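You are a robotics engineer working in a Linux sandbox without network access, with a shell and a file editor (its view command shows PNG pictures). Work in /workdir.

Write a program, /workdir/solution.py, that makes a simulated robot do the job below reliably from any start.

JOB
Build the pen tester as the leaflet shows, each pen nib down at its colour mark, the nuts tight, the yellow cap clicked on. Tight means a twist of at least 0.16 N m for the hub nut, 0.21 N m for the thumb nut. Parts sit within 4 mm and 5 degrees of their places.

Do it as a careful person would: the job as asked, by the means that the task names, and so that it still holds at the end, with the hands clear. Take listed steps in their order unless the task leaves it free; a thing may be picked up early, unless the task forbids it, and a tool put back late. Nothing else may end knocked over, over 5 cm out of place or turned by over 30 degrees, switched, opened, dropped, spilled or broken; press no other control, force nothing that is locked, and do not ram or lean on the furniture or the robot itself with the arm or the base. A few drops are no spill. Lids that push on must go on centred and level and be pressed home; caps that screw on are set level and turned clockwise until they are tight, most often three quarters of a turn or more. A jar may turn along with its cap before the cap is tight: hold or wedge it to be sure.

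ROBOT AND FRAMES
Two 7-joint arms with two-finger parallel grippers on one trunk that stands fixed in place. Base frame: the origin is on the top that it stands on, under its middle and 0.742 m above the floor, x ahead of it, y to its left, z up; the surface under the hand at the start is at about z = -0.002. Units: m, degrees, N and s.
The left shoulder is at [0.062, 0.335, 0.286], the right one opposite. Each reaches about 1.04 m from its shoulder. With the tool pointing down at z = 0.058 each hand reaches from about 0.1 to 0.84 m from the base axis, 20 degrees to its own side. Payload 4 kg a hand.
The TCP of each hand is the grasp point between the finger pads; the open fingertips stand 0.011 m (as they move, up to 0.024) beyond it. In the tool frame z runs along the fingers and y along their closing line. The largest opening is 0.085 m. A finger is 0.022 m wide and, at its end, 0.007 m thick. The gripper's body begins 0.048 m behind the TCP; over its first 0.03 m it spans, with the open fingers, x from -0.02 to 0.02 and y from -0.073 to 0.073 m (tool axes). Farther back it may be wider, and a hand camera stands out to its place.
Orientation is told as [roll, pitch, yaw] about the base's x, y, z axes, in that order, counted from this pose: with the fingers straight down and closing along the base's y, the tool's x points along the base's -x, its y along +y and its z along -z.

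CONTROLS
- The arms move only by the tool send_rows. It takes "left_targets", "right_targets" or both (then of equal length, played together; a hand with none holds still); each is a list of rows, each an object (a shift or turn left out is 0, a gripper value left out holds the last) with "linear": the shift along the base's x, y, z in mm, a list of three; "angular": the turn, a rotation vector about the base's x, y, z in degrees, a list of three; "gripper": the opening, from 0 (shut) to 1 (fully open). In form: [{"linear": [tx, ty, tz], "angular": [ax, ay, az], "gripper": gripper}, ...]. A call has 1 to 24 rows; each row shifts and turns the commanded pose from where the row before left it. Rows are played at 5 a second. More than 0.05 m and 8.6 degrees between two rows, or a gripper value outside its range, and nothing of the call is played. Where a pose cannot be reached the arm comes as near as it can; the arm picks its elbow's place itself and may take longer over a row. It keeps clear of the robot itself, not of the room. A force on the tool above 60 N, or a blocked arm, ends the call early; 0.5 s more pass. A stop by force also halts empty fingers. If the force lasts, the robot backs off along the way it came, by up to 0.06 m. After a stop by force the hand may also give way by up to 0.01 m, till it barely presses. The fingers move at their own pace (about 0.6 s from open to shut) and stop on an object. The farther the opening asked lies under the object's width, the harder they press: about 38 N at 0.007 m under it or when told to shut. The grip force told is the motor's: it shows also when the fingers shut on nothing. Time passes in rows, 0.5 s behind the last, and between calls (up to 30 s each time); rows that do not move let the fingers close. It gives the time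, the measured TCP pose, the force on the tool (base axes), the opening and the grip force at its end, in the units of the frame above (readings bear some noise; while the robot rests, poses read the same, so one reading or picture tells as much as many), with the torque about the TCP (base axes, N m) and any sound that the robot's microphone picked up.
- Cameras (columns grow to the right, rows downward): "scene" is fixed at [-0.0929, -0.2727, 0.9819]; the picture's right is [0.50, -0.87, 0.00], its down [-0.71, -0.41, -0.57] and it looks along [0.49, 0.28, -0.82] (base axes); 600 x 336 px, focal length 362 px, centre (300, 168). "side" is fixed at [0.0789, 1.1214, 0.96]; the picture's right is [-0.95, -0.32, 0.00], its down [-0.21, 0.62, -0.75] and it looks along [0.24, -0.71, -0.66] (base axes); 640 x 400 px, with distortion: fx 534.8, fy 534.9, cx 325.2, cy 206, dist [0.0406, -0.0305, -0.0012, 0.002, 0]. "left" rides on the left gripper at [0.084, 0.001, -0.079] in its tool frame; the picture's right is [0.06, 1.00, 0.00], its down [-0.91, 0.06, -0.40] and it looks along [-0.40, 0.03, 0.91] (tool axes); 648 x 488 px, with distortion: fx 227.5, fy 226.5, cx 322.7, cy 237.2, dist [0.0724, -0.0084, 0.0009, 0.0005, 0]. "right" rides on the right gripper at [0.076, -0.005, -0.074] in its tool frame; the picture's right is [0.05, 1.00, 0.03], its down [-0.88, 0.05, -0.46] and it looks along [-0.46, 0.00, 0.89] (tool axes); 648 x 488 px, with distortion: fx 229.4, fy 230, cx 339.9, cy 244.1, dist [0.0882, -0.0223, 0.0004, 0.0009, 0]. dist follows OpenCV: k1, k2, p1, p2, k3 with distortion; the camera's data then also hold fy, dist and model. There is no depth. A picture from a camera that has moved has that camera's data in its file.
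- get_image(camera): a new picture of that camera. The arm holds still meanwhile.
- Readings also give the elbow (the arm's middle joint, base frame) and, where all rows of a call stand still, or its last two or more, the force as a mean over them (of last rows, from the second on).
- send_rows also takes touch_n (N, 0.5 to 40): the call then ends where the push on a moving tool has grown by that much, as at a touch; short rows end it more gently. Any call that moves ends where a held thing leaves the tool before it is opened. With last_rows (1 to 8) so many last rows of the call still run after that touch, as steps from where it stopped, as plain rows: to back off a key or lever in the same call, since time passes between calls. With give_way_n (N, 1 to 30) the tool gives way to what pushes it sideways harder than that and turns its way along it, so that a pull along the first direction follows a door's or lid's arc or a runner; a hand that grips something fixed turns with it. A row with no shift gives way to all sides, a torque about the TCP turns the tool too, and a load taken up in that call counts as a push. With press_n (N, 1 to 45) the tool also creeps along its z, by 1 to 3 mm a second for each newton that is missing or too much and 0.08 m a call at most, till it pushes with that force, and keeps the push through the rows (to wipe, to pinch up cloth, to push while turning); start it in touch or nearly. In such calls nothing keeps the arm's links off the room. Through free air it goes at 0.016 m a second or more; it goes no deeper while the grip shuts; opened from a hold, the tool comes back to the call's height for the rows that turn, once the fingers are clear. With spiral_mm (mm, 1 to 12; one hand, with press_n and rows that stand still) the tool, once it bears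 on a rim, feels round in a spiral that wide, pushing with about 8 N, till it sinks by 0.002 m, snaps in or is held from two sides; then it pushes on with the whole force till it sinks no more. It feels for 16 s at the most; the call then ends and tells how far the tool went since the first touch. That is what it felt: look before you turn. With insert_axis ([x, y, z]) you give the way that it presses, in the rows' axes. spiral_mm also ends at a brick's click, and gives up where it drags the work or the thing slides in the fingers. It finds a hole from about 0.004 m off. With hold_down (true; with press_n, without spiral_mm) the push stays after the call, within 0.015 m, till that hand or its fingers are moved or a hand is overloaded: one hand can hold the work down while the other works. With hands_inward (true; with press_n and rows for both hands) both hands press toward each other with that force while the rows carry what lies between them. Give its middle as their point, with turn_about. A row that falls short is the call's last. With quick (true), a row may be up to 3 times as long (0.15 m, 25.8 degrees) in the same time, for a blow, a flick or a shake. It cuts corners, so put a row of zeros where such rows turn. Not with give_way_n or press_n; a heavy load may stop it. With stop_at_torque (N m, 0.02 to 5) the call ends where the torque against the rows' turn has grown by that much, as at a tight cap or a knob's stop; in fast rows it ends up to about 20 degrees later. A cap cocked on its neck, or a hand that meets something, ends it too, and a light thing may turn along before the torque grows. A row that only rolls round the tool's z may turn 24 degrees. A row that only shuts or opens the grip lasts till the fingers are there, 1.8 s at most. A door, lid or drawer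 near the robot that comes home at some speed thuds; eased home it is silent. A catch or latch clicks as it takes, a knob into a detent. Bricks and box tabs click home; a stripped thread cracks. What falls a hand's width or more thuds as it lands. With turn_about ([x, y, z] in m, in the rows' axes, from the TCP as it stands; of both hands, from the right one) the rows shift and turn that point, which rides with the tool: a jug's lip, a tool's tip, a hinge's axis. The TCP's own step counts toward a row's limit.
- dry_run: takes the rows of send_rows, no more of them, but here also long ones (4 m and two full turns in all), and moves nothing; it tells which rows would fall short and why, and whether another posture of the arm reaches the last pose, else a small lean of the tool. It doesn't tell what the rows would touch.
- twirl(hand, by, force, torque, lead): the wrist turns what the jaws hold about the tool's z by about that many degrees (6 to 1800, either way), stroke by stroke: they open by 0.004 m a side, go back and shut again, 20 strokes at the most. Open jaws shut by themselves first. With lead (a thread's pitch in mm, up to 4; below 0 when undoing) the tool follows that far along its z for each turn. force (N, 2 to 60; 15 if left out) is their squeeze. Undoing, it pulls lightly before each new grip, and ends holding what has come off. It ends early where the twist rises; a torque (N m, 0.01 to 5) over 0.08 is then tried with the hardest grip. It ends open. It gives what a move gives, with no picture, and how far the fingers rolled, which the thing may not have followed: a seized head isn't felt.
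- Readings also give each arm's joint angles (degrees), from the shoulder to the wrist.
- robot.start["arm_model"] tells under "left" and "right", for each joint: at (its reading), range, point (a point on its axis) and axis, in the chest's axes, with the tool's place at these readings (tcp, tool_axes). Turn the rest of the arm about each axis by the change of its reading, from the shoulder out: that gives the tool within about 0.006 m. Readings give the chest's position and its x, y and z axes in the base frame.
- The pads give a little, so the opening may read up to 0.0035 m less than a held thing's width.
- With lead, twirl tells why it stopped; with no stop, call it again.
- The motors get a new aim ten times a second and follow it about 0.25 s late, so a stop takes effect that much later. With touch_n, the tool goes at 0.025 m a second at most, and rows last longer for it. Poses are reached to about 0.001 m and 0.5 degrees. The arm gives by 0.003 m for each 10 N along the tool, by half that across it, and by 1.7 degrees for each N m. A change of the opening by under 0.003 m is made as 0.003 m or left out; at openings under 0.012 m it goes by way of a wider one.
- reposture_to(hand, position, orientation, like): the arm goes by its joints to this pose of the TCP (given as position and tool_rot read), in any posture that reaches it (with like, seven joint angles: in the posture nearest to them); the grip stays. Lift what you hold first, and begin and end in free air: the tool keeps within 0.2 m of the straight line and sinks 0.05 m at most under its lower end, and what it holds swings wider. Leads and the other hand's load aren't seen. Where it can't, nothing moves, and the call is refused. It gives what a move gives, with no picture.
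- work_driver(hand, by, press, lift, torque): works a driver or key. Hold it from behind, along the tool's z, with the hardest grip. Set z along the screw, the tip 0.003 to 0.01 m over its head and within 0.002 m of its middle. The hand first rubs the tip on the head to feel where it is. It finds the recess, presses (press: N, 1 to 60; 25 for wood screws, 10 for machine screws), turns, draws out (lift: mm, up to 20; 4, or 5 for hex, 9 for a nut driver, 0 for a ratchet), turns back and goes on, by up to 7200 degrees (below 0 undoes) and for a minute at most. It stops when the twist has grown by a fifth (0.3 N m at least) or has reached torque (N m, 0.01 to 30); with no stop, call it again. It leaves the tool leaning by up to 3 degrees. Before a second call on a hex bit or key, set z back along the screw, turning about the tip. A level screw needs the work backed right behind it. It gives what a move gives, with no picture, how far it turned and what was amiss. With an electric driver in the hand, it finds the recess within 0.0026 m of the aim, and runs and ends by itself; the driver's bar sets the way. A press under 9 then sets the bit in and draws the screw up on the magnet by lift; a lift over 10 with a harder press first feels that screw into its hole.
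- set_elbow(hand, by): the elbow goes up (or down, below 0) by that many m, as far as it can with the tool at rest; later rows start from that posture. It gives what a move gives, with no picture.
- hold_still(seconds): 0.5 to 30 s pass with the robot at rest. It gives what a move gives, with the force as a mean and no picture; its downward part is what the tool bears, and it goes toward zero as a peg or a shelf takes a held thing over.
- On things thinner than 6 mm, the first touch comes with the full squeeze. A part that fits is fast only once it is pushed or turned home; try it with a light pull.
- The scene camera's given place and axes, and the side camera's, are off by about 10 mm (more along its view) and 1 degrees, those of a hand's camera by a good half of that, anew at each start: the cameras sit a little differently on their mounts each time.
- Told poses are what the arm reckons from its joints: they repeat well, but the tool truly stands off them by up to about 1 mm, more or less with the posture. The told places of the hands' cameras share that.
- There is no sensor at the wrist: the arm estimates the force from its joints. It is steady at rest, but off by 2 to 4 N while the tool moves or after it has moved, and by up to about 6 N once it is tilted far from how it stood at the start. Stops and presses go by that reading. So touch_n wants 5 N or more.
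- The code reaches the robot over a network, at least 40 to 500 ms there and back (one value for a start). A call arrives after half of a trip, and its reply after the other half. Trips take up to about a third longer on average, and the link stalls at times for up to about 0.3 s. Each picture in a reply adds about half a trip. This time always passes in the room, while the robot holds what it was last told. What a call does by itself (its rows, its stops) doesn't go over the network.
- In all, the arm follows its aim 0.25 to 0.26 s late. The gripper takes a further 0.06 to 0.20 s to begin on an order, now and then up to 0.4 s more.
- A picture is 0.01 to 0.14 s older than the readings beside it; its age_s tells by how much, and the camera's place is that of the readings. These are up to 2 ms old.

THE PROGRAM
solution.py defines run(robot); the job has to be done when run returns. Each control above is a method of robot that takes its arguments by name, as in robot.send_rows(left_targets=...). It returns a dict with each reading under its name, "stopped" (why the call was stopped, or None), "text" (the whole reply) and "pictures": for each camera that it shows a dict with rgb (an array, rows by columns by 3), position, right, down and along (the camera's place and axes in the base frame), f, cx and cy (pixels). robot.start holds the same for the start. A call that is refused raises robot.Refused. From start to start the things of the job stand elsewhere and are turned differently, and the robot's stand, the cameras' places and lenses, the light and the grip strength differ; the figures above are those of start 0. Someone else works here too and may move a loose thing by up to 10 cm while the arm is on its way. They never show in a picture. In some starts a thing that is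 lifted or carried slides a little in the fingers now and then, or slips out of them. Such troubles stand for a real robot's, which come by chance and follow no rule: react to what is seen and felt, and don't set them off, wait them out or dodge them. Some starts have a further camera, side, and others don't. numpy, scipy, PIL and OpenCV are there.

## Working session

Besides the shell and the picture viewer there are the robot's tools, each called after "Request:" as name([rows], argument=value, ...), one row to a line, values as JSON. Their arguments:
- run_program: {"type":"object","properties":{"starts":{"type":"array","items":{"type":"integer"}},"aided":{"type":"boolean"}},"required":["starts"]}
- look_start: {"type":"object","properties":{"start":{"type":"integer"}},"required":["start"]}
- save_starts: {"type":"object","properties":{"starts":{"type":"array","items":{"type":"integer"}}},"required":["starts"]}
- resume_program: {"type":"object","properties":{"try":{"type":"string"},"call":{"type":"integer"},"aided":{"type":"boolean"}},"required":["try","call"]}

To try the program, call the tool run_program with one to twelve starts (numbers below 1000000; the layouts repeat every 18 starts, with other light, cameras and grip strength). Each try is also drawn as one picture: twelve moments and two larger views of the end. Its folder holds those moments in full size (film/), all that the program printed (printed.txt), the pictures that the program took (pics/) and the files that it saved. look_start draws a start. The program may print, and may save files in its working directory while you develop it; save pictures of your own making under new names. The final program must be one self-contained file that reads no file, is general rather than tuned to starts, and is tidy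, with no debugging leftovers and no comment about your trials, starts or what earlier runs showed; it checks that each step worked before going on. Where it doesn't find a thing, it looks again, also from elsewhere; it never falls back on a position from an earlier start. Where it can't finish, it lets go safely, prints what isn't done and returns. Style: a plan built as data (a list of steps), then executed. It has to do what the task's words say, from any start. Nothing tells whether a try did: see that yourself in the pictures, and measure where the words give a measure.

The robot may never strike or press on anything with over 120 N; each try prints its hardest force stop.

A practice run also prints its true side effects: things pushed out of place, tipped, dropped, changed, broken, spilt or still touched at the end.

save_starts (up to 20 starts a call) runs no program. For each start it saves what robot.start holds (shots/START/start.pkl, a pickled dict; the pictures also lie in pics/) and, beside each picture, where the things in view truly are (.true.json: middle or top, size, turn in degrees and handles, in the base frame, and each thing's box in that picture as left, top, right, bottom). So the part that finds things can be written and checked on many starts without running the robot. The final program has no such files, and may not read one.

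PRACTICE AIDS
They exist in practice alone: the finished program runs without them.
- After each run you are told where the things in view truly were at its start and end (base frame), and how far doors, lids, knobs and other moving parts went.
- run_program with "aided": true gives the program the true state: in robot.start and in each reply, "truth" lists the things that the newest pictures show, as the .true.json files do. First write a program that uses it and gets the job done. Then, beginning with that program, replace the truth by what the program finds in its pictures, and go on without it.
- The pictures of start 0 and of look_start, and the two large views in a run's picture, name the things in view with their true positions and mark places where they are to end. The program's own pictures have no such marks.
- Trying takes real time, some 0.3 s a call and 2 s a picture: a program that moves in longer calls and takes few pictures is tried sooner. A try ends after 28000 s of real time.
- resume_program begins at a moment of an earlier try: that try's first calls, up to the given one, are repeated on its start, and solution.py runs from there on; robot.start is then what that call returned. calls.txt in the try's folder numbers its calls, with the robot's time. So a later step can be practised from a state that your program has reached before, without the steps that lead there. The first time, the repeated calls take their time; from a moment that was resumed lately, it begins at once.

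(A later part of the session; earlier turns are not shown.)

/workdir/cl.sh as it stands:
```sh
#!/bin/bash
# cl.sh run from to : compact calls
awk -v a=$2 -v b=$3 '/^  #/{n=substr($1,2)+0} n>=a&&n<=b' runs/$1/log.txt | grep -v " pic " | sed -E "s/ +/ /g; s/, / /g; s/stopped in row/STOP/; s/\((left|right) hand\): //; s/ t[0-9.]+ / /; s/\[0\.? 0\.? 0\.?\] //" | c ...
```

View /workdir/view/a.png

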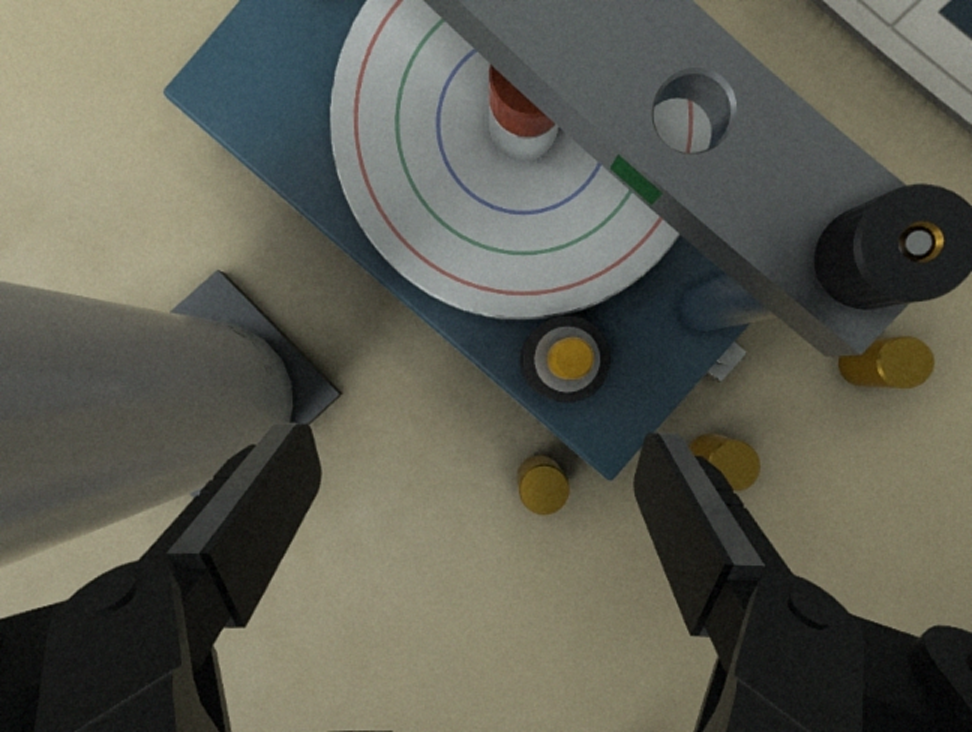

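```bash
cd /workdir && cat src/50_crew.py
```

```text
# ---------------------------------------------------------------------------
# Both arms at the bench: getting about and looking
# ---------------------------------------------------------------------------

def effort(hand, start, poses):
    """Roughly the seconds that the arm needs to get to each pose."""
    return np.abs(posture(hand, poses)[0] - posture(hand, start)[0]).max(-1) / 40


class Crew:
    """The two arms. One works while the other waits out of its way."""

    def __init__(self, robot):
        self.arms = sorted((Arm(robot, hand) for hand in SIDE), key=lambda arm: SIDE[arm.hand] * arm.pose[1])
        self.active, self.bench, self.headroom, self.tries, self.dead_ends = None, None, 0.0, 0, []

    def variety(self, shape):
        """Random extra costs, by which a repeated step is done in another way."""
        return np.random.default_rng(self.tries).uniform(0, min(self.tries, 3), shape)

    def other(self, arm):
        return self.arms[arm is self.arms[0]]

    def body(self, arm):
        elbow, wrist = arm.read("elbow"), backed(arm.pose, WRIST_TO_TCP)[:3]
        return [Solid.rod(SHOULDER[arm.hand], elbow, 0.065), Solid.rod(elbow, wrist, 0.07),
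                Solid.rod(backed(arm.pose, 0.37)[:3], backed(arm.pose, -0.03)[:3], 0.11)]

    def room(self, *left_out):
        """What an arm keeps away from; the headroom is left over the whole table for parts that are not yet found."""
        return self.bench.solids(*left_out) + [self.bench.ground(self.headroom)]

    def use(self, arm):
        """Make room for this arm by drawing the other one back to its own side."""
        idle = self.other(arm)
        if self.active is not arm:
            twist = np.clip(to_polar(idle.hand, idle.pose)[3], -100, 100)
            rests = from_polar(idle.hand, [(SIDE[idle.hand] * out, radius, 0.37, turn, 0)
                                           for out in (75, 100, 50, 125, 25, 0, -20)
                                           for turn in (twist, 0) for radius in (0.25, 0.22)])
            self.travel(idle, rests[self.gaps(idle, rests, idle.balls(), self.room()) > 0.045])
        self.active = arm

    def gaps(self, arm, poses, balls, solids):
        """The clearance at each pose, or -1 where the joints cannot take it."""
        gaps = np.full(len(poses), -1.0)
        able = posture(arm.hand, poses)[3] > 0
        if able.any():
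            solids = [*solids, waiting_arm(self.other(arm).hand)]
            gaps[able] = clearance(*arm_balls(arm.hand, poses[able], balls), solids)
        return gaps

    def travel(self, arm, goals, opening=None):
        """Go to one of these poses, with the wrist the right way round."""
        if arm.flipped:
            with contextlib.suppress(Setback):
                self.turn_wrist_back(arm)
        self.drive(arm, goals, opening)

    def turn_wrist_back(self, arm):
        """This is done in open air, since the hand swings far out meanwhile."""
        twist = to_polar(arm.hand, arm.pose)[3]
        air = from_polar(arm.hand, [(out, radius, 0.42, twist, 0)
                                    for out in (0, 20, -20, 40, -40, 60, -60) for radius in (0.4, 0.3, 0.5)])
        gaps = clearance(air[:, None, :3], FLIP_ROOM, self.bench.walls() + self.bench.leaflet)
        self.drive(arm, air[gaps > 0])
        arm.reposture()

    def drive(self, arm, goals, opening=None):
        """Go to the first of these poses that has a clear route."""
        body = self.body(self.other(arm))
        solids = self.room() + body
        balls = arm.balls() if opening is None else np.concatenate([arm.balls(), hand_balls(opening)])
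        free = (goal for goal in goals if clearance(*arm_balls(arm.hand, goal, balls), body)[0] > 0)
        ways = [Way(arm.hand, arm.pose, goal, balls, solids) for goal in itertools.islice(free, 6)]
        level = min if arm.held else max
        for route in itertools.chain((way.plain(level(way.ends[:, 2])) for way in ways),
                                     (way.winding() for way in ways[:2])):
            if route is not None:
                return arm.follow(route, solids, opening)
        self.dead_ends += list(goals[:1])
        raise Setback("there is no clear way for the arm")

    def send_either(self, poses, costs, opening):
        """Bring whichever arm suits best to one of the poses, which have a cost for both arms or for each."""
        costs = costs + [np.where(self.gaps(arm, poses, arm.balls(), self.room()) > 0.035,
                                  effort(arm.hand, arm.pose, poses) + 6 * (arm is not self.active), np.inf)
                         for arm in self.arms]
        best = costs.min(1).argmin()
        if np.isinf(costs[best].min()):
            raise Setback("no hand gets to that place")
        self.use(self.arms[best])
        order = np.argsort(costs[best])[:np.isfinite(costs[best]).sum()]
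        self.travel(self.active, poses[order[::3]], opening)
        return self.active

    def look_round(self, station):
        """Pictures from high up near the robot, while each hand turns and nods on the spot."""
        def pose(arm, twist, tilt):
            centre = station * np.array([1, SIDE[arm.hand], 1])
            return pose_for(centre, [0, 0, -0.15], wrap(bearing(centre - SHOULDER[arm.hand]) + 180 + twist), tilt)

        views, ends, self.active = [], {}, None
        for arm in self.arms:
            if arm.pose[2] < 0.35:
                arm.line(shifted(arm.pose, (0.36 - arm.pose[2]) * UP), 0.03)
            twist = to_polar(arm.hand, arm.pose)[3]
            ends[arm] = math.copysign(140, twist)
            stops = np.array([to_polar(arm.hand, on) for on in np.linspace(arm.pose, pose(arm, ends[arm], 0), 5)])
            stops[:, 3] = np.linspace(twist, ends[arm], 5)
            arm.follow(swing(arm.hand, stops), [])
        for arm in self.arms:
            views.append(arm.picture())
            for twist, tilt in zip(np.linspace(ends[arm], -ends[arm], 7)[1:], (24, -12, 24, -12, 24, 0)):
                arm.follow(swing(arm.hand, [to_polar(arm.hand, p) for p in (arm.pose, pose(arm, twist, tilt))]), [])
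                views.append(arm.picture())
        return views

    def look_at(self, point, distance, side=UP, earlier=()):
        """A picture of the point from about that far and that side, from elsewhere than the earlier views."""
        yaws, tilts = (a.ravel() for a in np.meshgrid(np.arange(0, 360, 15), (-30, -15, 0, 15, 30, 45)))
        poses = np.concatenate([pose_for(point, CAMERA + far * distance * turned(0, off)[:, 2], yaws, tilts)
                                for off in (5, -15) for far in (1.0, 1.3)])
        eyes = poses[:, :3] + tool_axes(poses) @ CAMERA
        cost = 8 * np.linalg.norm(unit(eyes - point) - unit(side), axis=1) + 20 * np.linalg.norm(eyes - point, axis=1)
        for view in earlier:
            cost += 20 * np.maximum(0, 0.5 - np.linalg.norm(eyes - view.eye, axis=1) / distance)
        cost += 20 * hidden(eyes, point, [s for s in self.bench.solids() if s.distance(point) > 0.002])
        return self.send_either(poses, cost, FULL_OPENING).picture()

    def peek(self, arm, pose, part, opening=None):
        """A picture of the part from nearly above, with the hand near the pose and turned as it is there."""
        shifts = np.array(list(itertools.product(np.arange(0, 0.21, 0.02), (0, -0.03, 0.03, -0.07, 0.07),
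                                                 (0.005, 0.03, 0.06, 0.1))))
        poses = np.concatenate([shifted(np.tile([*pose[:4], tilt], (len(shifts), 1)), shifts @ turned(pose[3]).T)
                                for tilt in (pose[4], pose[4] / 3)])
        axes, points = tool_axes(poses), part.spots()
        eyes, in_tool = poses[:, :3] + axes @ CAMERA, (points - poses[:, None, :3]) @ axes
        in_hand = [Solid((0, 0, -0.03), (0.014, 0.07, 0.056)), *(arm.held.solids(0.005) if arm.held else ())]
        unseen = (hidden(eyes[:, None], points, self.bench.solids(part)) | hidden(CAMERA, in_tool, in_hand)
                  | (unit(in_tool - CAMERA) @ turned(0, -25)[:, 2] < 0.78))
        gaps = self.gaps(arm, poses, hand_balls(opening) if opening else arm.balls(), self.room())
        cost = (3 * unseen.mean(1) + np.linalg.norm(unit(eyes - part.middle) - UP, axis=1)
                + 4 * np.linalg.norm(poses[:, :3] - pose[:3], axis=1) + 0.01 * np.abs(poses[:, 4] - pose[4])
                + 0.003 / np.maximum(gaps, 0.001))
        self.travel(arm, poses[gaps > 0.002][np.argsort(cost[gaps > 0.002])], opening)
        return arm.picture()

    def tour(self, cells, distance, earlier=()):
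        """Pictures that show each of the cells from close by, and from elsewhere than the earlier ones."""
        views = []
        while len(cells):
            arm = self.active or self.arms[1]
            crowd = (np.linalg.norm(cells[:, None] - cells, axis=-1) < 0.5 * distance).sum(1)
            far = np.linalg.norm((cells - arm.pose[:3])[:, :2], axis=1) + (SIDE[arm.hand] * cells[:, 1] < 0)
            target = cells[np.argmax(crowd / (0.2 + far) ** 3)]
            seen = np.linalg.norm(cells - target, axis=1) < 0.25 * distance
            with contextlib.suppress(Setback):
                view = self.look_at(target, distance, earlier=[*earlier, *views])
                views.append(view)
                seen |= (view.shows(cells) & ~hidden(view.eye, cells, self.bench.solids())
                         & (np.linalg.norm(cells - view.eye, axis=1) < 1.4 * distance))
            cells = cells[~seen]
        return views
```

```bash
cd /workdir && cat src/30_arm.py
```

```text
# ---------------------------------------------------------------------------
# Moving one arm
# ---------------------------------------------------------------------------

class Setback(Exception):
    """An action did not work; the step may be tried again."""


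class Impasse(Setback):
    """Something stands in the job's way that another try will hardly mend."""


class Refusal(Setback):
    """The robot refused a call, and nothing moved."""


def straight(a, b, step=0.015, turn=6.0):
    """Poses on the straight way from a (left out) to b."""
    way = np.array(b, float) - a
    way[3] = wrap(way[3])
    count = max(1, math.ceil(max(np.linalg.norm(way[:3]) / step, np.linalg.norm(way[3:]) / turn)))
    return a + np.linspace(0, 1, count + 1)[1:, None] * way


def to_polar(hand, pose):
    """A pose as seen from the shoulder: bearing, radius, height, the wrist's twist and tilt."""
    out = pose[:3] - SHOULDER[hand]
    twist = wrap(pose[3] - bearing(out) - 180)
    joint = -SIDE[hand] * posture(hand, pose)[0][6]
    return np.array([bearing(out), np.hypot(*out[:2]), pose[2], joint + wrap(twist - joint), pose[4]])


def from_polar(hand, polar):
    poses = np.array(polar, float)
    poses[..., 3] = wrap(poses[..., 3] + poses[..., 0] + 180)
    poses[..., :2] = (SHOULDER[hand] + poses[..., 1:2] * heading(poses[..., 0]))[..., :2]
    return poses


def swing(hand, stops, fineness=1):
    """Poses through the given polar stops, close enough together to be played as rows."""
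    poses = []
    for a, b in itertools.pairwise(np.array(stops, float)):
        way = b - a
        length = math.hypot(math.radians(way[0]) * max(a[1], b[1]), way[1], way[2])
        turn = max(math.hypot(way[0] + way[3], way[4]), abs(way[0]), abs(way[3]))
        count = max(not poses, math.ceil(fineness * max(length / 0.035, turn / 8.0) - 1e-6))
        poses.append(from_polar(hand, a + np.linspace(0, 1, count + 1)[1:, None] * way))
    return np.concatenate(poses)


class Way:
    """The search for a route of one arm from one pose to another."""

    SPAN = np.array([40, 0.2, 0.2, 90, 25])

    def __init__(self, hand, start, goal, balls, solids):
        self.hand, self.balls, self.solids, self.ends = hand, balls, solids, np.array([start, goal])
        self.first, self.last = to_polar(hand, start), to_polar(hand, goal)
        self.end_gaps = clearance(*arm_balls(hand, self.ends, balls), solids)
        self.least_slack = min(0.0, posture(hand, self.ends)[3].min()) - 1.0

    def clear(self, stops, share):
        """Whether the stops can be passed with that share of the travel gap, or less near a tight end."""
        poses = swing(self.hand, stops, 3)
        if posture(self.hand, poses)[3].min() < self.least_slack:
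            return False
        away = np.linalg.norm((poses[:, None] - self.ends)[..., :3], axis=-1)
        near_ends = self.end_gaps - (1 - 0.8 * share) * np.abs(self.end_gaps) + 0.1 * share * away - 0.0005
        gaps = clearance(*arm_balls(self.hand, poses, self.balls), self.solids, TRAVEL_GAP)
        return (gaps >= np.minimum(share * TRAVEL_GAP, near_ends.min(1))).all()

    def plain(self, lowest):
        """The lowest clear route that goes up, across at `lowest` or higher, and down."""
        for share, height in itertools.product((1.0, 0.5), np.arange(lowest, max(0.47, lowest + 0.01), 0.03)):
            up, over = (np.array([*p[:2], max(p[2], height), *p[3:]]) for p in (self.first, self.last))
            vias = [[], [[*up[:3], *over[3:]]], [[*over[:3], *up[3:]]]]
            vias += [[[p[0], radius, *p[2:4], 0] for p in (up, over)] for radius in (0.3, 0.42) if share < 1]
            for via in vias:
                if self.clear(stops := [self.first, up, *via, over, self.last], share):
                    return swing(self.hand, stops)
        return None

    def winding(self):
        """A route out of tight corners, from two random trees that grow toward each other."""
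        rng, trees = np.random.default_rng(0), ([[self.first]], [[self.last]])

        def nearest(tree, stop):
            return tree[np.linalg.norm(([path[-1] for path in tree] - stop) / self.SPAN, axis=1).argmin()]

        for side in 800 * (0, 1):
            aim = rng.uniform(np.minimum(self.first, self.last) - self.SPAN,
                              np.maximum(self.first, self.last) + self.SPAN)
            path = nearest(trees[side], aim)
            way = unit((aim - path[-1]) / self.SPAN * (rng.random(5) < 0.6))
            stop = path[-1] + self.SPAN * way * rng.uniform(0.05, 0.6)
            if self.clear([path[-1], stop], 0.5):
                trees[side].append([*path, stop])
                rest = nearest(trees[1 - side], stop)
                if self.clear([stop, rest[-1]], 0.5):
                    return swing(self.hand, self.shortened([*path, stop, *rest[::-1]][::1 - 2 * side]))
        return None

    def shortened(self, stops):
        if len(stops) < 3:
            return stops
        skip = next((n for n in range(len(stops) - 1, 1, -1) if self.clear([stops[0], stops[n]], 0.5)), 1)
        return [stops[0], *self.shortened(stops[skip:])]


class Arm:
    """One arm. `pose` is where it was last told to be, `held` the part in its fingers, in the tool frame."""

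    def __init__(self, robot, hand):
        self.robot, self.hand, self.reply = robot, hand, robot.start
        self.camera_fix, self.table_tone = np.zeros(6), np.zeros(3, np.float32)
        self.held, self.heard = None, []
        self.resync()

    def read(self, name):
        return np.array(self.reply[f"{self.hand}_{name}"], float)

    @property
    def position(self):
        return self.read("position")

    @property
    def axes(self):
        return Rotation.from_euler("xyz", self.read("tool_rot"), degrees=True).as_matrix() @ TOOL_DOWN

    @property
    def opening(self):
        return float(self.read("grip_width"))

    @property
    def flipped(self):
        return self.read("joint angles")[5] < -20

    def balls(self):
        return np.concatenate([hand_balls(self.opening), *([self.held.balls()] if self.held else [])])

    def to_room(self, part):
        return part.put(self.position + self.axes @ part.top, self.axes @ part.axes)

    def to_tool(self, part):
        return part.put((part.top - self.position) @ self.axes, self.axes.T @ part.axes)

    def spans(self, width):
        """Whether the fingers stand as they do on a part of that width."""
        return -0.0045 < self.opening - width < 0.003

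    def resync(self):
        """Take the measured pose for the commanded one, as after a call that stopped by itself."""
        _, tilt, yaw = self.read("tool_rot")
        self.pose, self.aim_axes = np.array([*self.position, yaw, tilt]), self.axes

    def call(self, name, **arguments):
        try:
            self.reply = getattr(self.robot, name)(**arguments)
        except self.robot.Refused as refusal:
            raise Refusal(f"{name} was refused: {refusal}") from None
        self.heard.append(str(self.reply.get("heard")))
        if self.held and self.opening < self.held.width - 0.005:
            self.resync()
            raise Setback(f"the {self.held.kind} slipped out of the fingers")

    def send(self, rows, **options):
        self.call("send_rows", **{f"{self.hand}_targets": rows}, **options)

    def rows_to(self, poses):
        """Rows in whole tenths of a millimetre, which is as finely as the robot takes them."""
        places = (1000 * np.concatenate([self.pose[None, :3], poses[:, :3]])).round(1)
        rows, aim = [], Rotation.from_matrix(self.aim_axes)
        for shift, axes in zip(np.diff(places, axis=0), tool_axes(poses)):
            turn = (Rotation.from_matrix(axes) * aim.inv()).as_rotvec(degrees=True).round(2)
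            aim = Rotation.from_rotvec(turn, degrees=True) * aim
            rows.append({"linear": shift.round(1).tolist(), "angular": turn.tolist()})
        return rows

    def level(self):
        """Undo the roll that a stopped move may have left."""
        roll = Rotation.from_matrix(tool_axes(self.pose) @ self.aim_axes.T).as_rotvec(degrees=True)
        if np.linalg.norm(roll) > 2:
            count = math.ceil(np.linalg.norm(roll) / 8)
            self.send([{"angular": (roll / count).tolist()}] * count)
            self.resync()

    def play(self, poses, opening=None, **options):
        """Go through the poses. False if the arm was stopped or fell short."""
        self.level()
        for first in range(0, len(poses), 24):
            part = poses[first:first + 24]
            rows = self.rows_to(part)
            if opening is not None and first == 0:
                rows[0]["gripper"] = min(1.0, opening / FULL_OPENING)
            self.send(rows, **options)
            if not self.arrived(part[-1]):
                return False
        return True

    def arrived(self, pose):
        if self.reply["stopped"] or np.linalg.norm(self.position - pose[:3]) > 0.006:
            self.resync()
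            return False
        self.pose, self.aim_axes = pose.copy(), tool_axes(pose)
        return True

    def line(self, pose, step=0.015, **options):
        return self.play(straight(self.pose, pose, step), **options)

    def glide(self, pose, step=0.01):
        """Go straight to a pose in free air, where the measured pose shows what is commanded."""
        self.line(pose, step)
        self.resync()

    def set_opening(self, opening):
        self.send([{"gripper": min(1.0, opening / FULL_OPENING)}])

    def press(self, force, **options):
        self.send([{}] * 5, press_n=force, insert_axis=[0.0, 0.0, -1.0], **options)
        self.resync()

    def let_go(self, width):
        self.held = None
        self.set_opening(max(self.opening + 0.004, width + 0.01))
        self.glide(backed(self.pose, APPROACH))

    def reposture(self):
        """Take the elbow-up posture at the present pose, if the robot finds a way there."""
        with contextlib.suppress(Refusal):
            self.call("reposture_to", hand=self.hand, position=self.pose[:3].tolist(),
                      orientation=[0.0, float(self.pose[4]), float(wrap(self.pose[3]))],
                      like=posture(self.hand, self.pose)[0].tolist())
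            if not self.arrived(self.pose):
                raise Setback("the arm was stopped on its way")

    def raise_elbow(self, solids, leeway):
        """Turning swings the elbow out. Past the leeway, put it back up if the hand has room to sway meanwhile."""
        (joints, elbow, _, slack), now = posture(self.hand, self.pose), self.read("joint angles")
        astray = np.abs(joints - now).max() >= 30 or np.linalg.norm(elbow - self.read("elbow")) >= leeway
        if astray and slack > 0 and not self.flipped:
            gaps = clearance(*swayed_balls(self.hand, self.pose, now, self.balls()), solids)
            if gaps.min() > np.clip(0.7 * gaps[0], 0.007, 0.015):
                self.reposture()

    def follow(self, route, solids, opening=None):
        """Go along a route in legs so short that the elbow cannot stray into anything."""
        route = np.array([self.pose, *route])
        room = elbow_room(self.hand, route, solids)
        turns = np.abs(wrap(np.diff(posture(self.hand, route)[0][:, [0, 6]], axis=0))).sum(1).cumsum()
        legs = math.ceil(ELBOW_STRAY * turns[-1] / (0.7 * room) + 1e-6)
        for leg in filter(len, np.split(route, 1 + np.searchsorted(turns, np.arange(1, legs) * turns[-1] / legs))):
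            self.raise_elbow(solids, room - ELBOW_STRAY * turns[-1] / legs)
            if not self.play(leg, opening):
                raise Setback("the arm was stopped on its way")
            if np.linalg.norm(self.position - self.pose[:3]) > 0.002:
                self.resync()
        self.raise_elbow(solids, room)

    def picture(self):
        view = View(self.robot.get_image(camera=self.hand)["pictures"][self.hand], self); view.n = REC.n; return view  # DEV
        return View(self.robot.get_image(camera=self.hand)["pictures"][self.hand], self)
```

```bash
cd /workdir && cat ed.py; grep -n "hub nut" runs/027_start1024/log.txt | head -8; ./cl.sh 027_start1024 232 250 230 | head -70
```

```text
def sub(f,a,b):
    import glob
    f=glob.glob(f'/workdir/src/{f}*')[0] if '/' not in f else f
    s=open(f).read(); assert s.count(a)==1,(f,a,s.count(a)); open(f,'w').write(s.replace(a,b))
def redef(f,name,new):
    """replace a whole def (function or method) by name"""
    import glob,re
    f=glob.glob(f'/workdir/src/{f}*')[0]; L=open(f).read().split('\n')
    i=[k for k,l in enumerate(L) if re.match(rf'\s*def {name}\(',l)]; assert len(i)==1,(name,i); i=i[0]
    ind=len(L[i])-len(L[i].lstrip()); j=i+1
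    while j<len(L) and (not L[j].strip() or len(L[j])-len(L[j].lstrip())>ind): j+=1
    while not L[j-1].strip(): j-=1
    if not new: j+=1+(ind==0)
    open(f,'w').write('\n'.join(L[:i]+(new.strip('\n').split('\n') if new else [])+L[j:]))
138:   cand hub nut 0.46 [ 0.2526 -0.2152 -0.0005] 0 True True
324:===== Step(action='fit', part='hub nut', place='spindle') try 0 call 234
334:   locate hub nut [ 0.2 -0.1 -0. ] 0.53
335:fit hub nut at the spindle: there is no clear way for the arm
336:===== Step(action='fit', part='hub nut', place='spindle') try 1 call 241
341:   locate hub nut [ 0.1 -0.1  0. ] 0.5
342:fit hub nut at the spindle: there is no clear way for the arm
343:===== Step(action='fit', part='hub nut', place='spindle') try 2 call 243
 #233 r 6 [-10.6 -79.3 60. ] -> [0.2037 0.0746 0.1687] [0.0 0.1 -97.1] F[1.5 0.5 0.8] M-0.08 w0.032 g0.1 q[68 25 -4 102 2 53 11] 
 locate cap [-0.3 0.5 1. ] 0.46
===== Step(action='fit' part='hub nut' place='spindle') try 0 call 234
 move total 29.0
 MOVE left [ 0.2526 -0.2152 0.0197 140. 0. ] 0 [ 0.3231 0.1628 0.0972 -136.852 0. ] 0
 #235 r 19 [ 91. -319.3 200.8] -> [0.2948 -0.245 0.37] [-0.2 0.0 -148.0] F[0.2 -0.1 -0.1] M0.07 w0.032 g0.1 q[42 -10 18 103 3 86 8] 
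 #236 l 10 [178.4 -58.5 -61.7] [45.2] -> [0.3023 0.5124 0.3081] [-0.1 2.0 -144.0] F[1.0 0.1 1.4] M0.06 w0.0452 g0.0 q[-52 -1 -14 107 0 72 2] 
 #237 l 9 [ 115.4 -189.7 -61.7] [45.2] -> [0.4176 0.3224 0.2467] [-0.3 4.0 -169.5] F[0.3 0.7 -2.0] M-0.06 w0.0452 g0.2 q[-28 11 -35 109 9 59 -21] 
 #238 l reposture_to -> [0.4185 0.3232 0.2467] [-0.2 3.6 -169.5] F[1.5 -0.1 -2.7] M-0.07 w0.0452 g0.2 q[0 8 -2 109 1 59 -13] 
 #239 l 9 [ -38.1 -253.7 -61.7] [45.2] -> [0.38 0.069 0.1847] [-0.1 5.3 165.1] F[1.0 -2.2 -0.7] M0.09 w0.0452 g0.0 q[30 20 -14 108 10 49 -35] 
 #240 l 12 [-219.8 -207.7 -25.2] [45.2] -> [0.1598 -0.1387 0.1599] [0.2 -0.1 139.9] F[3.3 0.7 -0.8] M0.03 w0.0452 g0.0 q[63 34 -22 92 14 57 -50] 
 locate hub nut [ 0.2 -0.1 -0. ] 0.53
fit hub nut at the spindle: there is no clear way for the arm
===== Step(action='fit' part='hub nut' place='spindle') try 1 call 241
 move total 27.4
 MOVE left [ 0.2527 -0.2153 0.0197 170. 0. ] 0 [ 0.3231 0.1628 0.0972 -156.852 0. ] 0
 #242 l 6 [5.8 9.1 0. ] [45.2] -> [0.1662 -0.1291 0.1597] [0.3 0.0 169.9] F[2.0 0.6 -0.9] M0.04 w0.0452 g0.0 q[67 31 -14 94 9 55 -75] 
 locate hub nut [ 0.1 -0.1 0. ] 0.5
fit hub nut at the spindle: there is no clear way for the arm
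===== Step(action='fit' part='hub nut' place='spindle') try 2 call 243
 move total 28.1
 MOVE left [ 0.2528 -0.2153 0.0197 -130. 0. ] 0 [ 0.3231 0.1628 0.0972 -126.852 0. ] 0
fit hub nut at the spindle: there is no clear way for the arm
===== Step(action='fit' part='hub nut' place='spindle') try 3 call 243
 move total 29.3
 MOVE left [ 0.2528 -0.2153 0.0197 110. 0. ] 0 [ 0.3231 0.1628 0.0972 143.148 0. ] 0
 #244 l 10 [-13.6 -16.3 0. ] [45.2] -> [0.153 -0.1451 0.16] [0.0 0.0 110.0] F[3.0 0.5 -0.1] M-0.06 w0.0452 g0.1 q[60 36 -30 91 20 59 -25] 
 locate hub nut [-0. -0.3 -0. ] 0.56
fit hub nut at the spindle: there is no clear way for the arm
===== Step(action='fit' part='hub nut' place='spindle') try 4 call 245
 move total 28.8
 MOVE left [ 0.2528 -0.2156 0.0197 80. 0. ] 0 [ 0.3231 0.1628 0.0972 113.148 0. ] 0
 #246 l 18 [48.4 40.3 0. ] [45.2] -> [0.2011 -0.1053 0.1592] [0.0 -0.2 80.1] F[0.5 0.6 -1.2] M0.08 w0.0452 g0.1 q[49 34 -35 96 22 57 8] 
 locate hub nut [-0.2 0.5 -0. ] 0.52
fit hub nut at the spindle: there is no clear way for the arm
===== Step(action='fit' part='hub nut' place='spindle') try 5 call 247
 move total 29.1
 MOVE left [ 0.2526 -0.2151 0.0197 50. 0. ] 0 [ 0.3231 0.1628 0.0972 103.148 0. ] 0
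 #248 l 17 [74.9 26.8 0. ] [45.2] -> [0.2761 -0.0787 0.1592] [0.2 0.0 50.3] F[1.7 0.6 -0.4] M-0.15 w0.0452 g0.0 q[36 36 -41 95 27 59 44] 
 locate hub nut [0.1 0.1 0. ] 0.56
fit hub nut at the spindle: there is no clear way for the arm
===== Step(action='fit' part='hub nut' place='spindle') try 6 call 249
 move total 28.9
 MOVE left [ 0.2527 -0.215 0.0197 10. 0. ] 0 [0.3231 0.1628 0.0972 3.148 0. ] 0
fit hub nut at the spindle: there is no clear way for the arm
===== Step(action='fit' part='hub nut' place='spindle') try 7 call 249
 move total 29.0
 MOVE left [ 0.2527 -0.215 0.0197 10. 0. ] 0 [ 0.3231 0.1628 0.0972 23.148 0. ] 0
fit hub nut at the spindle: there is no clear way for the arm
===== Step(action='fit' part='hub nut' place='spindle') try 8 call 249
 move total 27.6
 MOVE left [ 0.2527 -0.215 0.0197 0. 0. ] 0 [ 0.3231 0.1628 0.0972 103.148 0. ] 0
fit hub nut at the spindle: there is no clear way for the arm
===== Step(action='fit' part='hub nut' place='spindle') try 9 call 249
 move total 29.3
 MOVE left [ 0.2527 -0.215 0.0197 10. 0. ] 0 [ 0.3231 0.1628 0.0972 83.148 0. ] 0
fit hub nut at the spindle: there is no clear way for the arm
===== Step(action='fit' part='hub nut' place='spindle') try 10 call 249
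 move total 28.3
 MOVE left [ 0.2527 -0.215 0.0197 -10. 0. ] 0 [ 0.3231 0.1628 0.0972 33.148 0. ] 0
fit hub nut at the spindle: there is no clear way for the arm
===== Step(action='fit' part='hub nut' place='spindle') try 11 call 249
 move total 27.0
 MOVE left [ 0.2527 -0.215 0.0197 10. 0. ] 0 [ 0.3231 0.1628 0.0972 103.148 0. ] 0
fit hub nut at the spindle: there is no clear way for the arm
===== Step(action='withdraw' part=None place=None) try 0 call 249
 #250 l 17 [142. 435.6 101.9] -> [0.4172 0.3578 0.2621] [-0.2 0.0 116.5] F[0.7 2.8 -1.5] M-0.02 w0.0452 g0.1 q[-25 11 -24 104 5 66 63] 
```

```bash
cd /workdir && cat src/55_handling.py
```

```text
# ---------------------------------------------------------------------------
# Picking parts up and putting them down
# ---------------------------------------------------------------------------

# A part goes from `start` to `goal` in one grip; `first` and `last` number the hand's poses there.
Move = namedtuple("Move", "arm grip start first goal last")


class Handler(Crew):
    """The crew at work on single parts."""

    move = None

    def strain(self, arm, part, poses, width):
        """How awkward it is to grip or release the part at each pose; infinite where it cannot be done."""
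        stations = np.array([poses, backed(poses, APPROACH / 2), backed(poses, APPROACH),
                             shifted(poses, self.bench.rise(part) * UP)])
        slack = posture(arm.hand, stations)[3].min(0)
        tips = poses[:, 2] - np.abs(tool_axes(poses)[:, 2]) @ [PAD, 0, tip_depth(width)]
        able = (slack > 0) & (np.abs(poses[:, 4] - 15) < 61) & (tips > part.lowest + 0.0012)
        strain = np.full(len(poses), np.inf)
        if able.any():
            centres, radii = arm_balls(arm.hand, stations[:, able].reshape(-1, 5), hand_balls(width + PLAY))
            fingers, solids = radii < 0.007, [*self.room(part), waiting_arm(self.other(arm).hand)]
            free = part.fallen or part.lowest < self.bench.level + 0.003
            floor = part.lowest + 0.0015 if free else part.top[2] - part.shape.grip * part.scale
            higher = [solid for solid in solids if solid.ceiling > floor]
            gaps = np.minimum(clearance(centres[:, fingers], radii[fingers] - 0.0008, higher, 0.02) * 2,
                              clearance(centres[:, ~fingers], radii[~fingers], solids + part.solids(), 0.04))
            gaps = gaps.reshape(len(stations), -1).min(0)
            shut = hand_balls(width)
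            centres, radii = arm_balls(arm.hand, poses[able], shut[shut[:, 3] < 0.007])
            strain[able] = np.where((gaps > 0.002) & (clearance(centres, radii, higher, 0.001) > -0.0004),
                                    0.08 / np.maximum(gaps, 0.002) + 30 / (slack[able] + 3)
                                    + 0.3 * np.abs(poses[able, 4]), np.inf)
        for dead_end in self.dead_ends:
            strain += 40 * (np.abs(wrap(poses - dead_end)) < [0.05, 0.05, 0.2, 25, 15]).all(1)
        return strain

    def strains(self, part, grips):
        """For each grip, the strain on each arm at each of its poses."""
        strains = []
        for width, alike in itertools.groupby(grips, lambda grip: grip.width):
            poses = [part.hand_poses(grip) for grip in alike]
            strain = np.array([self.strain(arm, part, np.concatenate(poses), width) for arm in self.arms])
            strains += np.split(strain, np.cumsum([len(some) for some in poses])[:-1], axis=1)
        return strains

    def next_move(self, part, seat):
        """The first move of the easiest way to the seat, which may lead over the table for a new grip."""
        starts = [part, part.flipped()] if part.reversible and part.lies else [part]
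        cost, move = self.easiest_way(starts, [seat])
        if cost > 60:
            leans = [lean for lean in part.leans(part.fallen or part.kind == "pen") if lean < 180]
            cost, move = self.easiest_way(starts, [seat, *self.bench.rests(part, leans, (part.top + seat.top) / 2)])
        print('   move total', round(cost, 1))  # DEV
        return move

    def easiest_way(self, starts, goals):
        """The cost and the first move of the best way from one of the starts to the first goal, by the others."""
        grips = goals[0].grips()
        looseness = np.array([(1400 * max(0.0, 0.008 - grip.bite())) ** 2 for grip in grips])
        strains = [self.strains(stop, grips) for stop in (*goals, *starts)]
        for strain, grip in zip(strains[0], grips):
            strain[:, 180 - grip.lean > grip.seat_slant] = np.inf
        least = np.array([[strain.min(1, initial=np.inf) for strain in row] for row in strains])
        hops = (least[:, None] + least[:len(goals)] + looseness[:, None]
                + [20 + 2 * (arm is not self.active) for arm in self.arms])
        to_go = np.array([0.0] + [np.inf] * (len(goals) - 1))
        for _ in range(3):
            to_go = np.minimum(to_go, (hops[:len(goals)].min((2, 3)) + to_go).min(1))
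        totals = hops[len(goals):] + to_go[:, None, None] + self.variety(hops.shape[1:])
        if totals.min() == np.inf:
            return np.inf, None
        start, goal, way, hand = np.unravel_index(totals.argmin(), totals.shape)
        arm, grip = self.arms[hand], grips[way]
        taking, leaving = starts[start].hand_poses(grip)[:, None], goals[goal].hand_poses(grip)
        cost = strains[len(goals) + start][way][hand, :, None] + strains[goal][way][hand]
        cost += 0.3 * (effort(arm.hand, arm.pose, taking) + effort(arm.hand, taking, leaving))
        first, last = np.unravel_index(np.argmin(cost + self.variety(cost.shape)), cost.shape)
        return totals.min(), Move(arm, grip, starts[start], first, goals[goal], last)

    def locate(self, part, views, reach, rise=0.0, least=0.22):
        """The part as close pictures show it, up to `reach` aside and `rise` higher or lower; None if they don't."""
        solids, turn = self.bench.solids(part), 0.05 * (part.lies or part.kind == "bridge")
        seen = part.nudged(views, (reach, reach, rise), solids=solids)
        seen = seen.fitted(views, [0.001, 0.001, rise / 4, 0, 0, turn], solids=solids, reaches=(2, 1.5, 1))
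        print('   locate', part.name, (1000 * (seen.top - part.top)).round(1), round(seen.likeness(views, solids), 2))  # DEV
        NOTES.append(('locate', REC.n, part, seen, [v.n for v in views]))  # DEV
        return seen if seen.likeness(views, solids) > least else None

    def pick(self, move):
        arm, grip, bench, self.move = move.arm, move.grip, self.bench, move
        self.use(arm)
        above = backed(move.start.hand_poses(grip)[move.first], APPROACH)
        views = [self.peek(arm, above, move.start, grip.width + PLAY)]
        part = self.locate(move.start, views, 0.005)
        if part:
            bench.take(move.start)
            bench.loose.append(part)
            self.travel(arm, [backed(part.hand_poses(grip)[move.first], APPROACH)])
            views.append(arm.picture())
        still = part and self.locate(part, views[1:], 0.002, least=0.11)
        if not still or np.linalg.norm(np.cross(still.middle - part.middle, unit(views[1].eye - part.middle))) > 0.003:
            bench.lose(part or move.start)
            raise Setback(f"the {grip.name} is no longer where it was")
        if part.reversed_in(views):
            bench.loose[-1] = part.flipped()
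            raise Setback(f"the {part.name} is the other way round")
        arm.line(part.hand_poses(grip)[move.first], 0.005, touch_n=10)
        if np.linalg.norm(arm.to_tool(part).middle - grip.middle) < np.clip(0.4 * grip.bite(), 0.002, 0.004):
            arm.set_opening(0.0)
        if not arm.spans(grip.width):
            bench.lose(part)
            self.dead_ends.append(arm.pose)
            arm.let_go(grip.width)
            raise Setback(f"the fingers did not get hold of the {part.name}")
        bench.take(part)
        arm.held = arm.to_tool(part).moved([0, -arm.to_tool(part).middle[1], 0])
        if not arm.line(shifted(arm.pose, bench.rise(part) * UP), 0.01):
            raise Setback(f"the {part.name} did not come up")

    def roll_clear(self, part):
        """Roll a lying part away from what it rests against, with the closed fingertips. False if they have no room."""
        solids, length, options = self.bench.solids(part), part.sections[0][2], []
        away = max(heading(part.yaw + np.array([-90, 90])),
                   key=lambda way: clearance(part.core() + 0.025 * way, np.zeros(len(part.core())),
                                             [solid for solid in solids if solid.ceiling > part.lowest + 0.003]))
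        leads = np.linspace(-0.006, 0.006, 13)
        for arm, turn, off, lead in itertools.product(self.arms, (0, 180), (0, -0.3, 0.3), leads):
            crest = part.below((0.55 + off) * length) + part.radius * UP
            first = pose_for(crest + lead * away, tip_depth(0) * UP, bearing(away) + turn)
            stroke = np.array([shifted(first, share * 2 * (PAD - 0.002 - lead) * away + height * UP)
                               for share, height in ((0, APPROACH), (0, 0), (1, 0), (1, APPROACH))])
            gap = self.gaps(arm, stroke, hand_balls(0), solids).min()
            if gap > 0.0003:
                options.append((lead + 0.01 * abs(off) - 1.2 * min(gap, 0.002) - 0.01 * gap, arm, stroke))
        if not options:
            return False
        _, arm, stroke = min(options, key=lambda option: option[0])
        self.use(arm)
        self.travel(arm, stroke[:1], 0.0)
        arm.line(shifted(stroke[1], -0.003 * UP), 0.003, touch_n=6)
        arm.press(5)
        arm.line(shifted(arm.pose, (stroke[2] - stroke[1])[:3]), 0.002, press_n=5)
        arm.resync()
        arm.glide(stroke[3], 0.005)
        rolled = part.moved((stroke[2] - stroke[1])[:3] / 2)
        self.bench.lose(part)
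        seen = self.locate(rolled, [self.peek(arm, arm.pose, rolled, 2 * part.radius + PLAY)], 0.008)
        if seen:
            self.bench.missing.pop()
            self.bench.loose.append(seen)
        return True

    def follow_grip(self, arm, view):
        """Take note of how the held part has moved in the fingers."""
        part = arm.to_room(arm.held)
        NOTES.append(('grip', REC.n, part, part, [view.n]))  # DEV
        if part.sunk(view): print('   SLID', round(1000 * part.sunk(view), 1))  # DEV
        part = part.moved(-part.sunk(view) * UP)
        arm.held = arm.to_tool(part.swung(view) if part.kind == "pen" else part)
        print('   grip', true_slide(arm))  # DEV

    def put(self, arm, goal, number, mouth=None):
        """Lower the held part to the goal, centred on the mouth that it goes onto or into, and leave it."""
        def pose(height, aside=0.0):
            return shifted(goal.hand_poses(arm.held)[number], height * UP + aside)

        def short():
            return arm.to_room(arm.held).middle[2] - goal.middle[2]

        def lower(height, aside=0.0):
            near = pose(rise - 0.009, aside)
            arm.glide(pose(rise - 0.007, aside), 0.004)
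            arm.play(np.concatenate([straight(arm.pose, near, 0.002), straight(near, pose(height, aside), 0.004)]),
                     touch_n=8)
            print('   short', round(1000 * short(), 1))  # DEV

        rise = self.bench.rise(goal)
        if mouth:
            view = self.peek(arm, pose(rise), mouth)
            goal = goal.moved((self.locate(mouth, [view], 0.003 + mouth.shape.sway) or mouth).top - mouth.top)
            self.follow_grip(arm, view)
        self.travel(arm, [pose(rise)])
        self.follow_grip(arm, arm.picture())
        if mouth and mouth.shape.sway:
            # Rubbing round on a pen would turn the plate under it, so the part is dabbed on.
            for shift in (0.0, *(0.0015 * heading(np.array([0, 180, 90, 270])))):
                lower(0.001, shift)
                if not 0.008 < short() < rise - HOVER + 0.005:
                    break
                arm.glide(pose(rise, shift))
            upright = (mouth.top - goal.top) * [1, 1, 0]
            if short() < 0.008 and np.linalg.norm(upright) > 0.0035:
                goal = goal.moved(upright)
                arm.line(pose(0.001), 0.002, touch_n=15)
                print('   UPRIGHT', upright, short())  # DEV
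        else:
            lower(-0.002)
            if mouth and short() > np.clip((rise - HOVER) / 2, 0.0015, 0.004):
                arm.press(10, spiral_mm=4)
                print('   short', round(1000 * short(), 1))  # DEV
        if mouth and short() > np.clip((rise - HOVER) / 2, 0.0035, 0.008):
            arm.held = arm.to_tool(arm.to_room(arm.held).moved(min(0.0, rise - HOVER - short()) * UP))
            arm.line(pose(short()))
            arm.glide(pose(rise + 0.005), 0.005)
            raise Setback(f"the {goal.name} did not go down to its place")
        arm.let_go(arm.held.width)
        return goal

    def set_aside(self, arm):
        """Put the held part down on the table, or else back where it was taken."""
        part = arm.to_room(arm.held)
        arm.line(shifted(arm.pose, self.bench.rise(part) * UP), 0.01)
        options = [(1e9, self.move.start, self.move.first)]
        for rest in self.bench.rests(part, part.leans(self.move.start.fallen), part.middle):
            strain = self.strain(arm, rest, rest.hand_poses(arm.held), arm.held.width)
            options += [(cost + 20 * np.linalg.norm(rest.top - part.top), rest, n) for n, cost in enumerate(strain)]
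        _, rest, number = min(options, key=lambda option: option[0])
        self.bench.loose.append(self.put(arm, rest, number))
```

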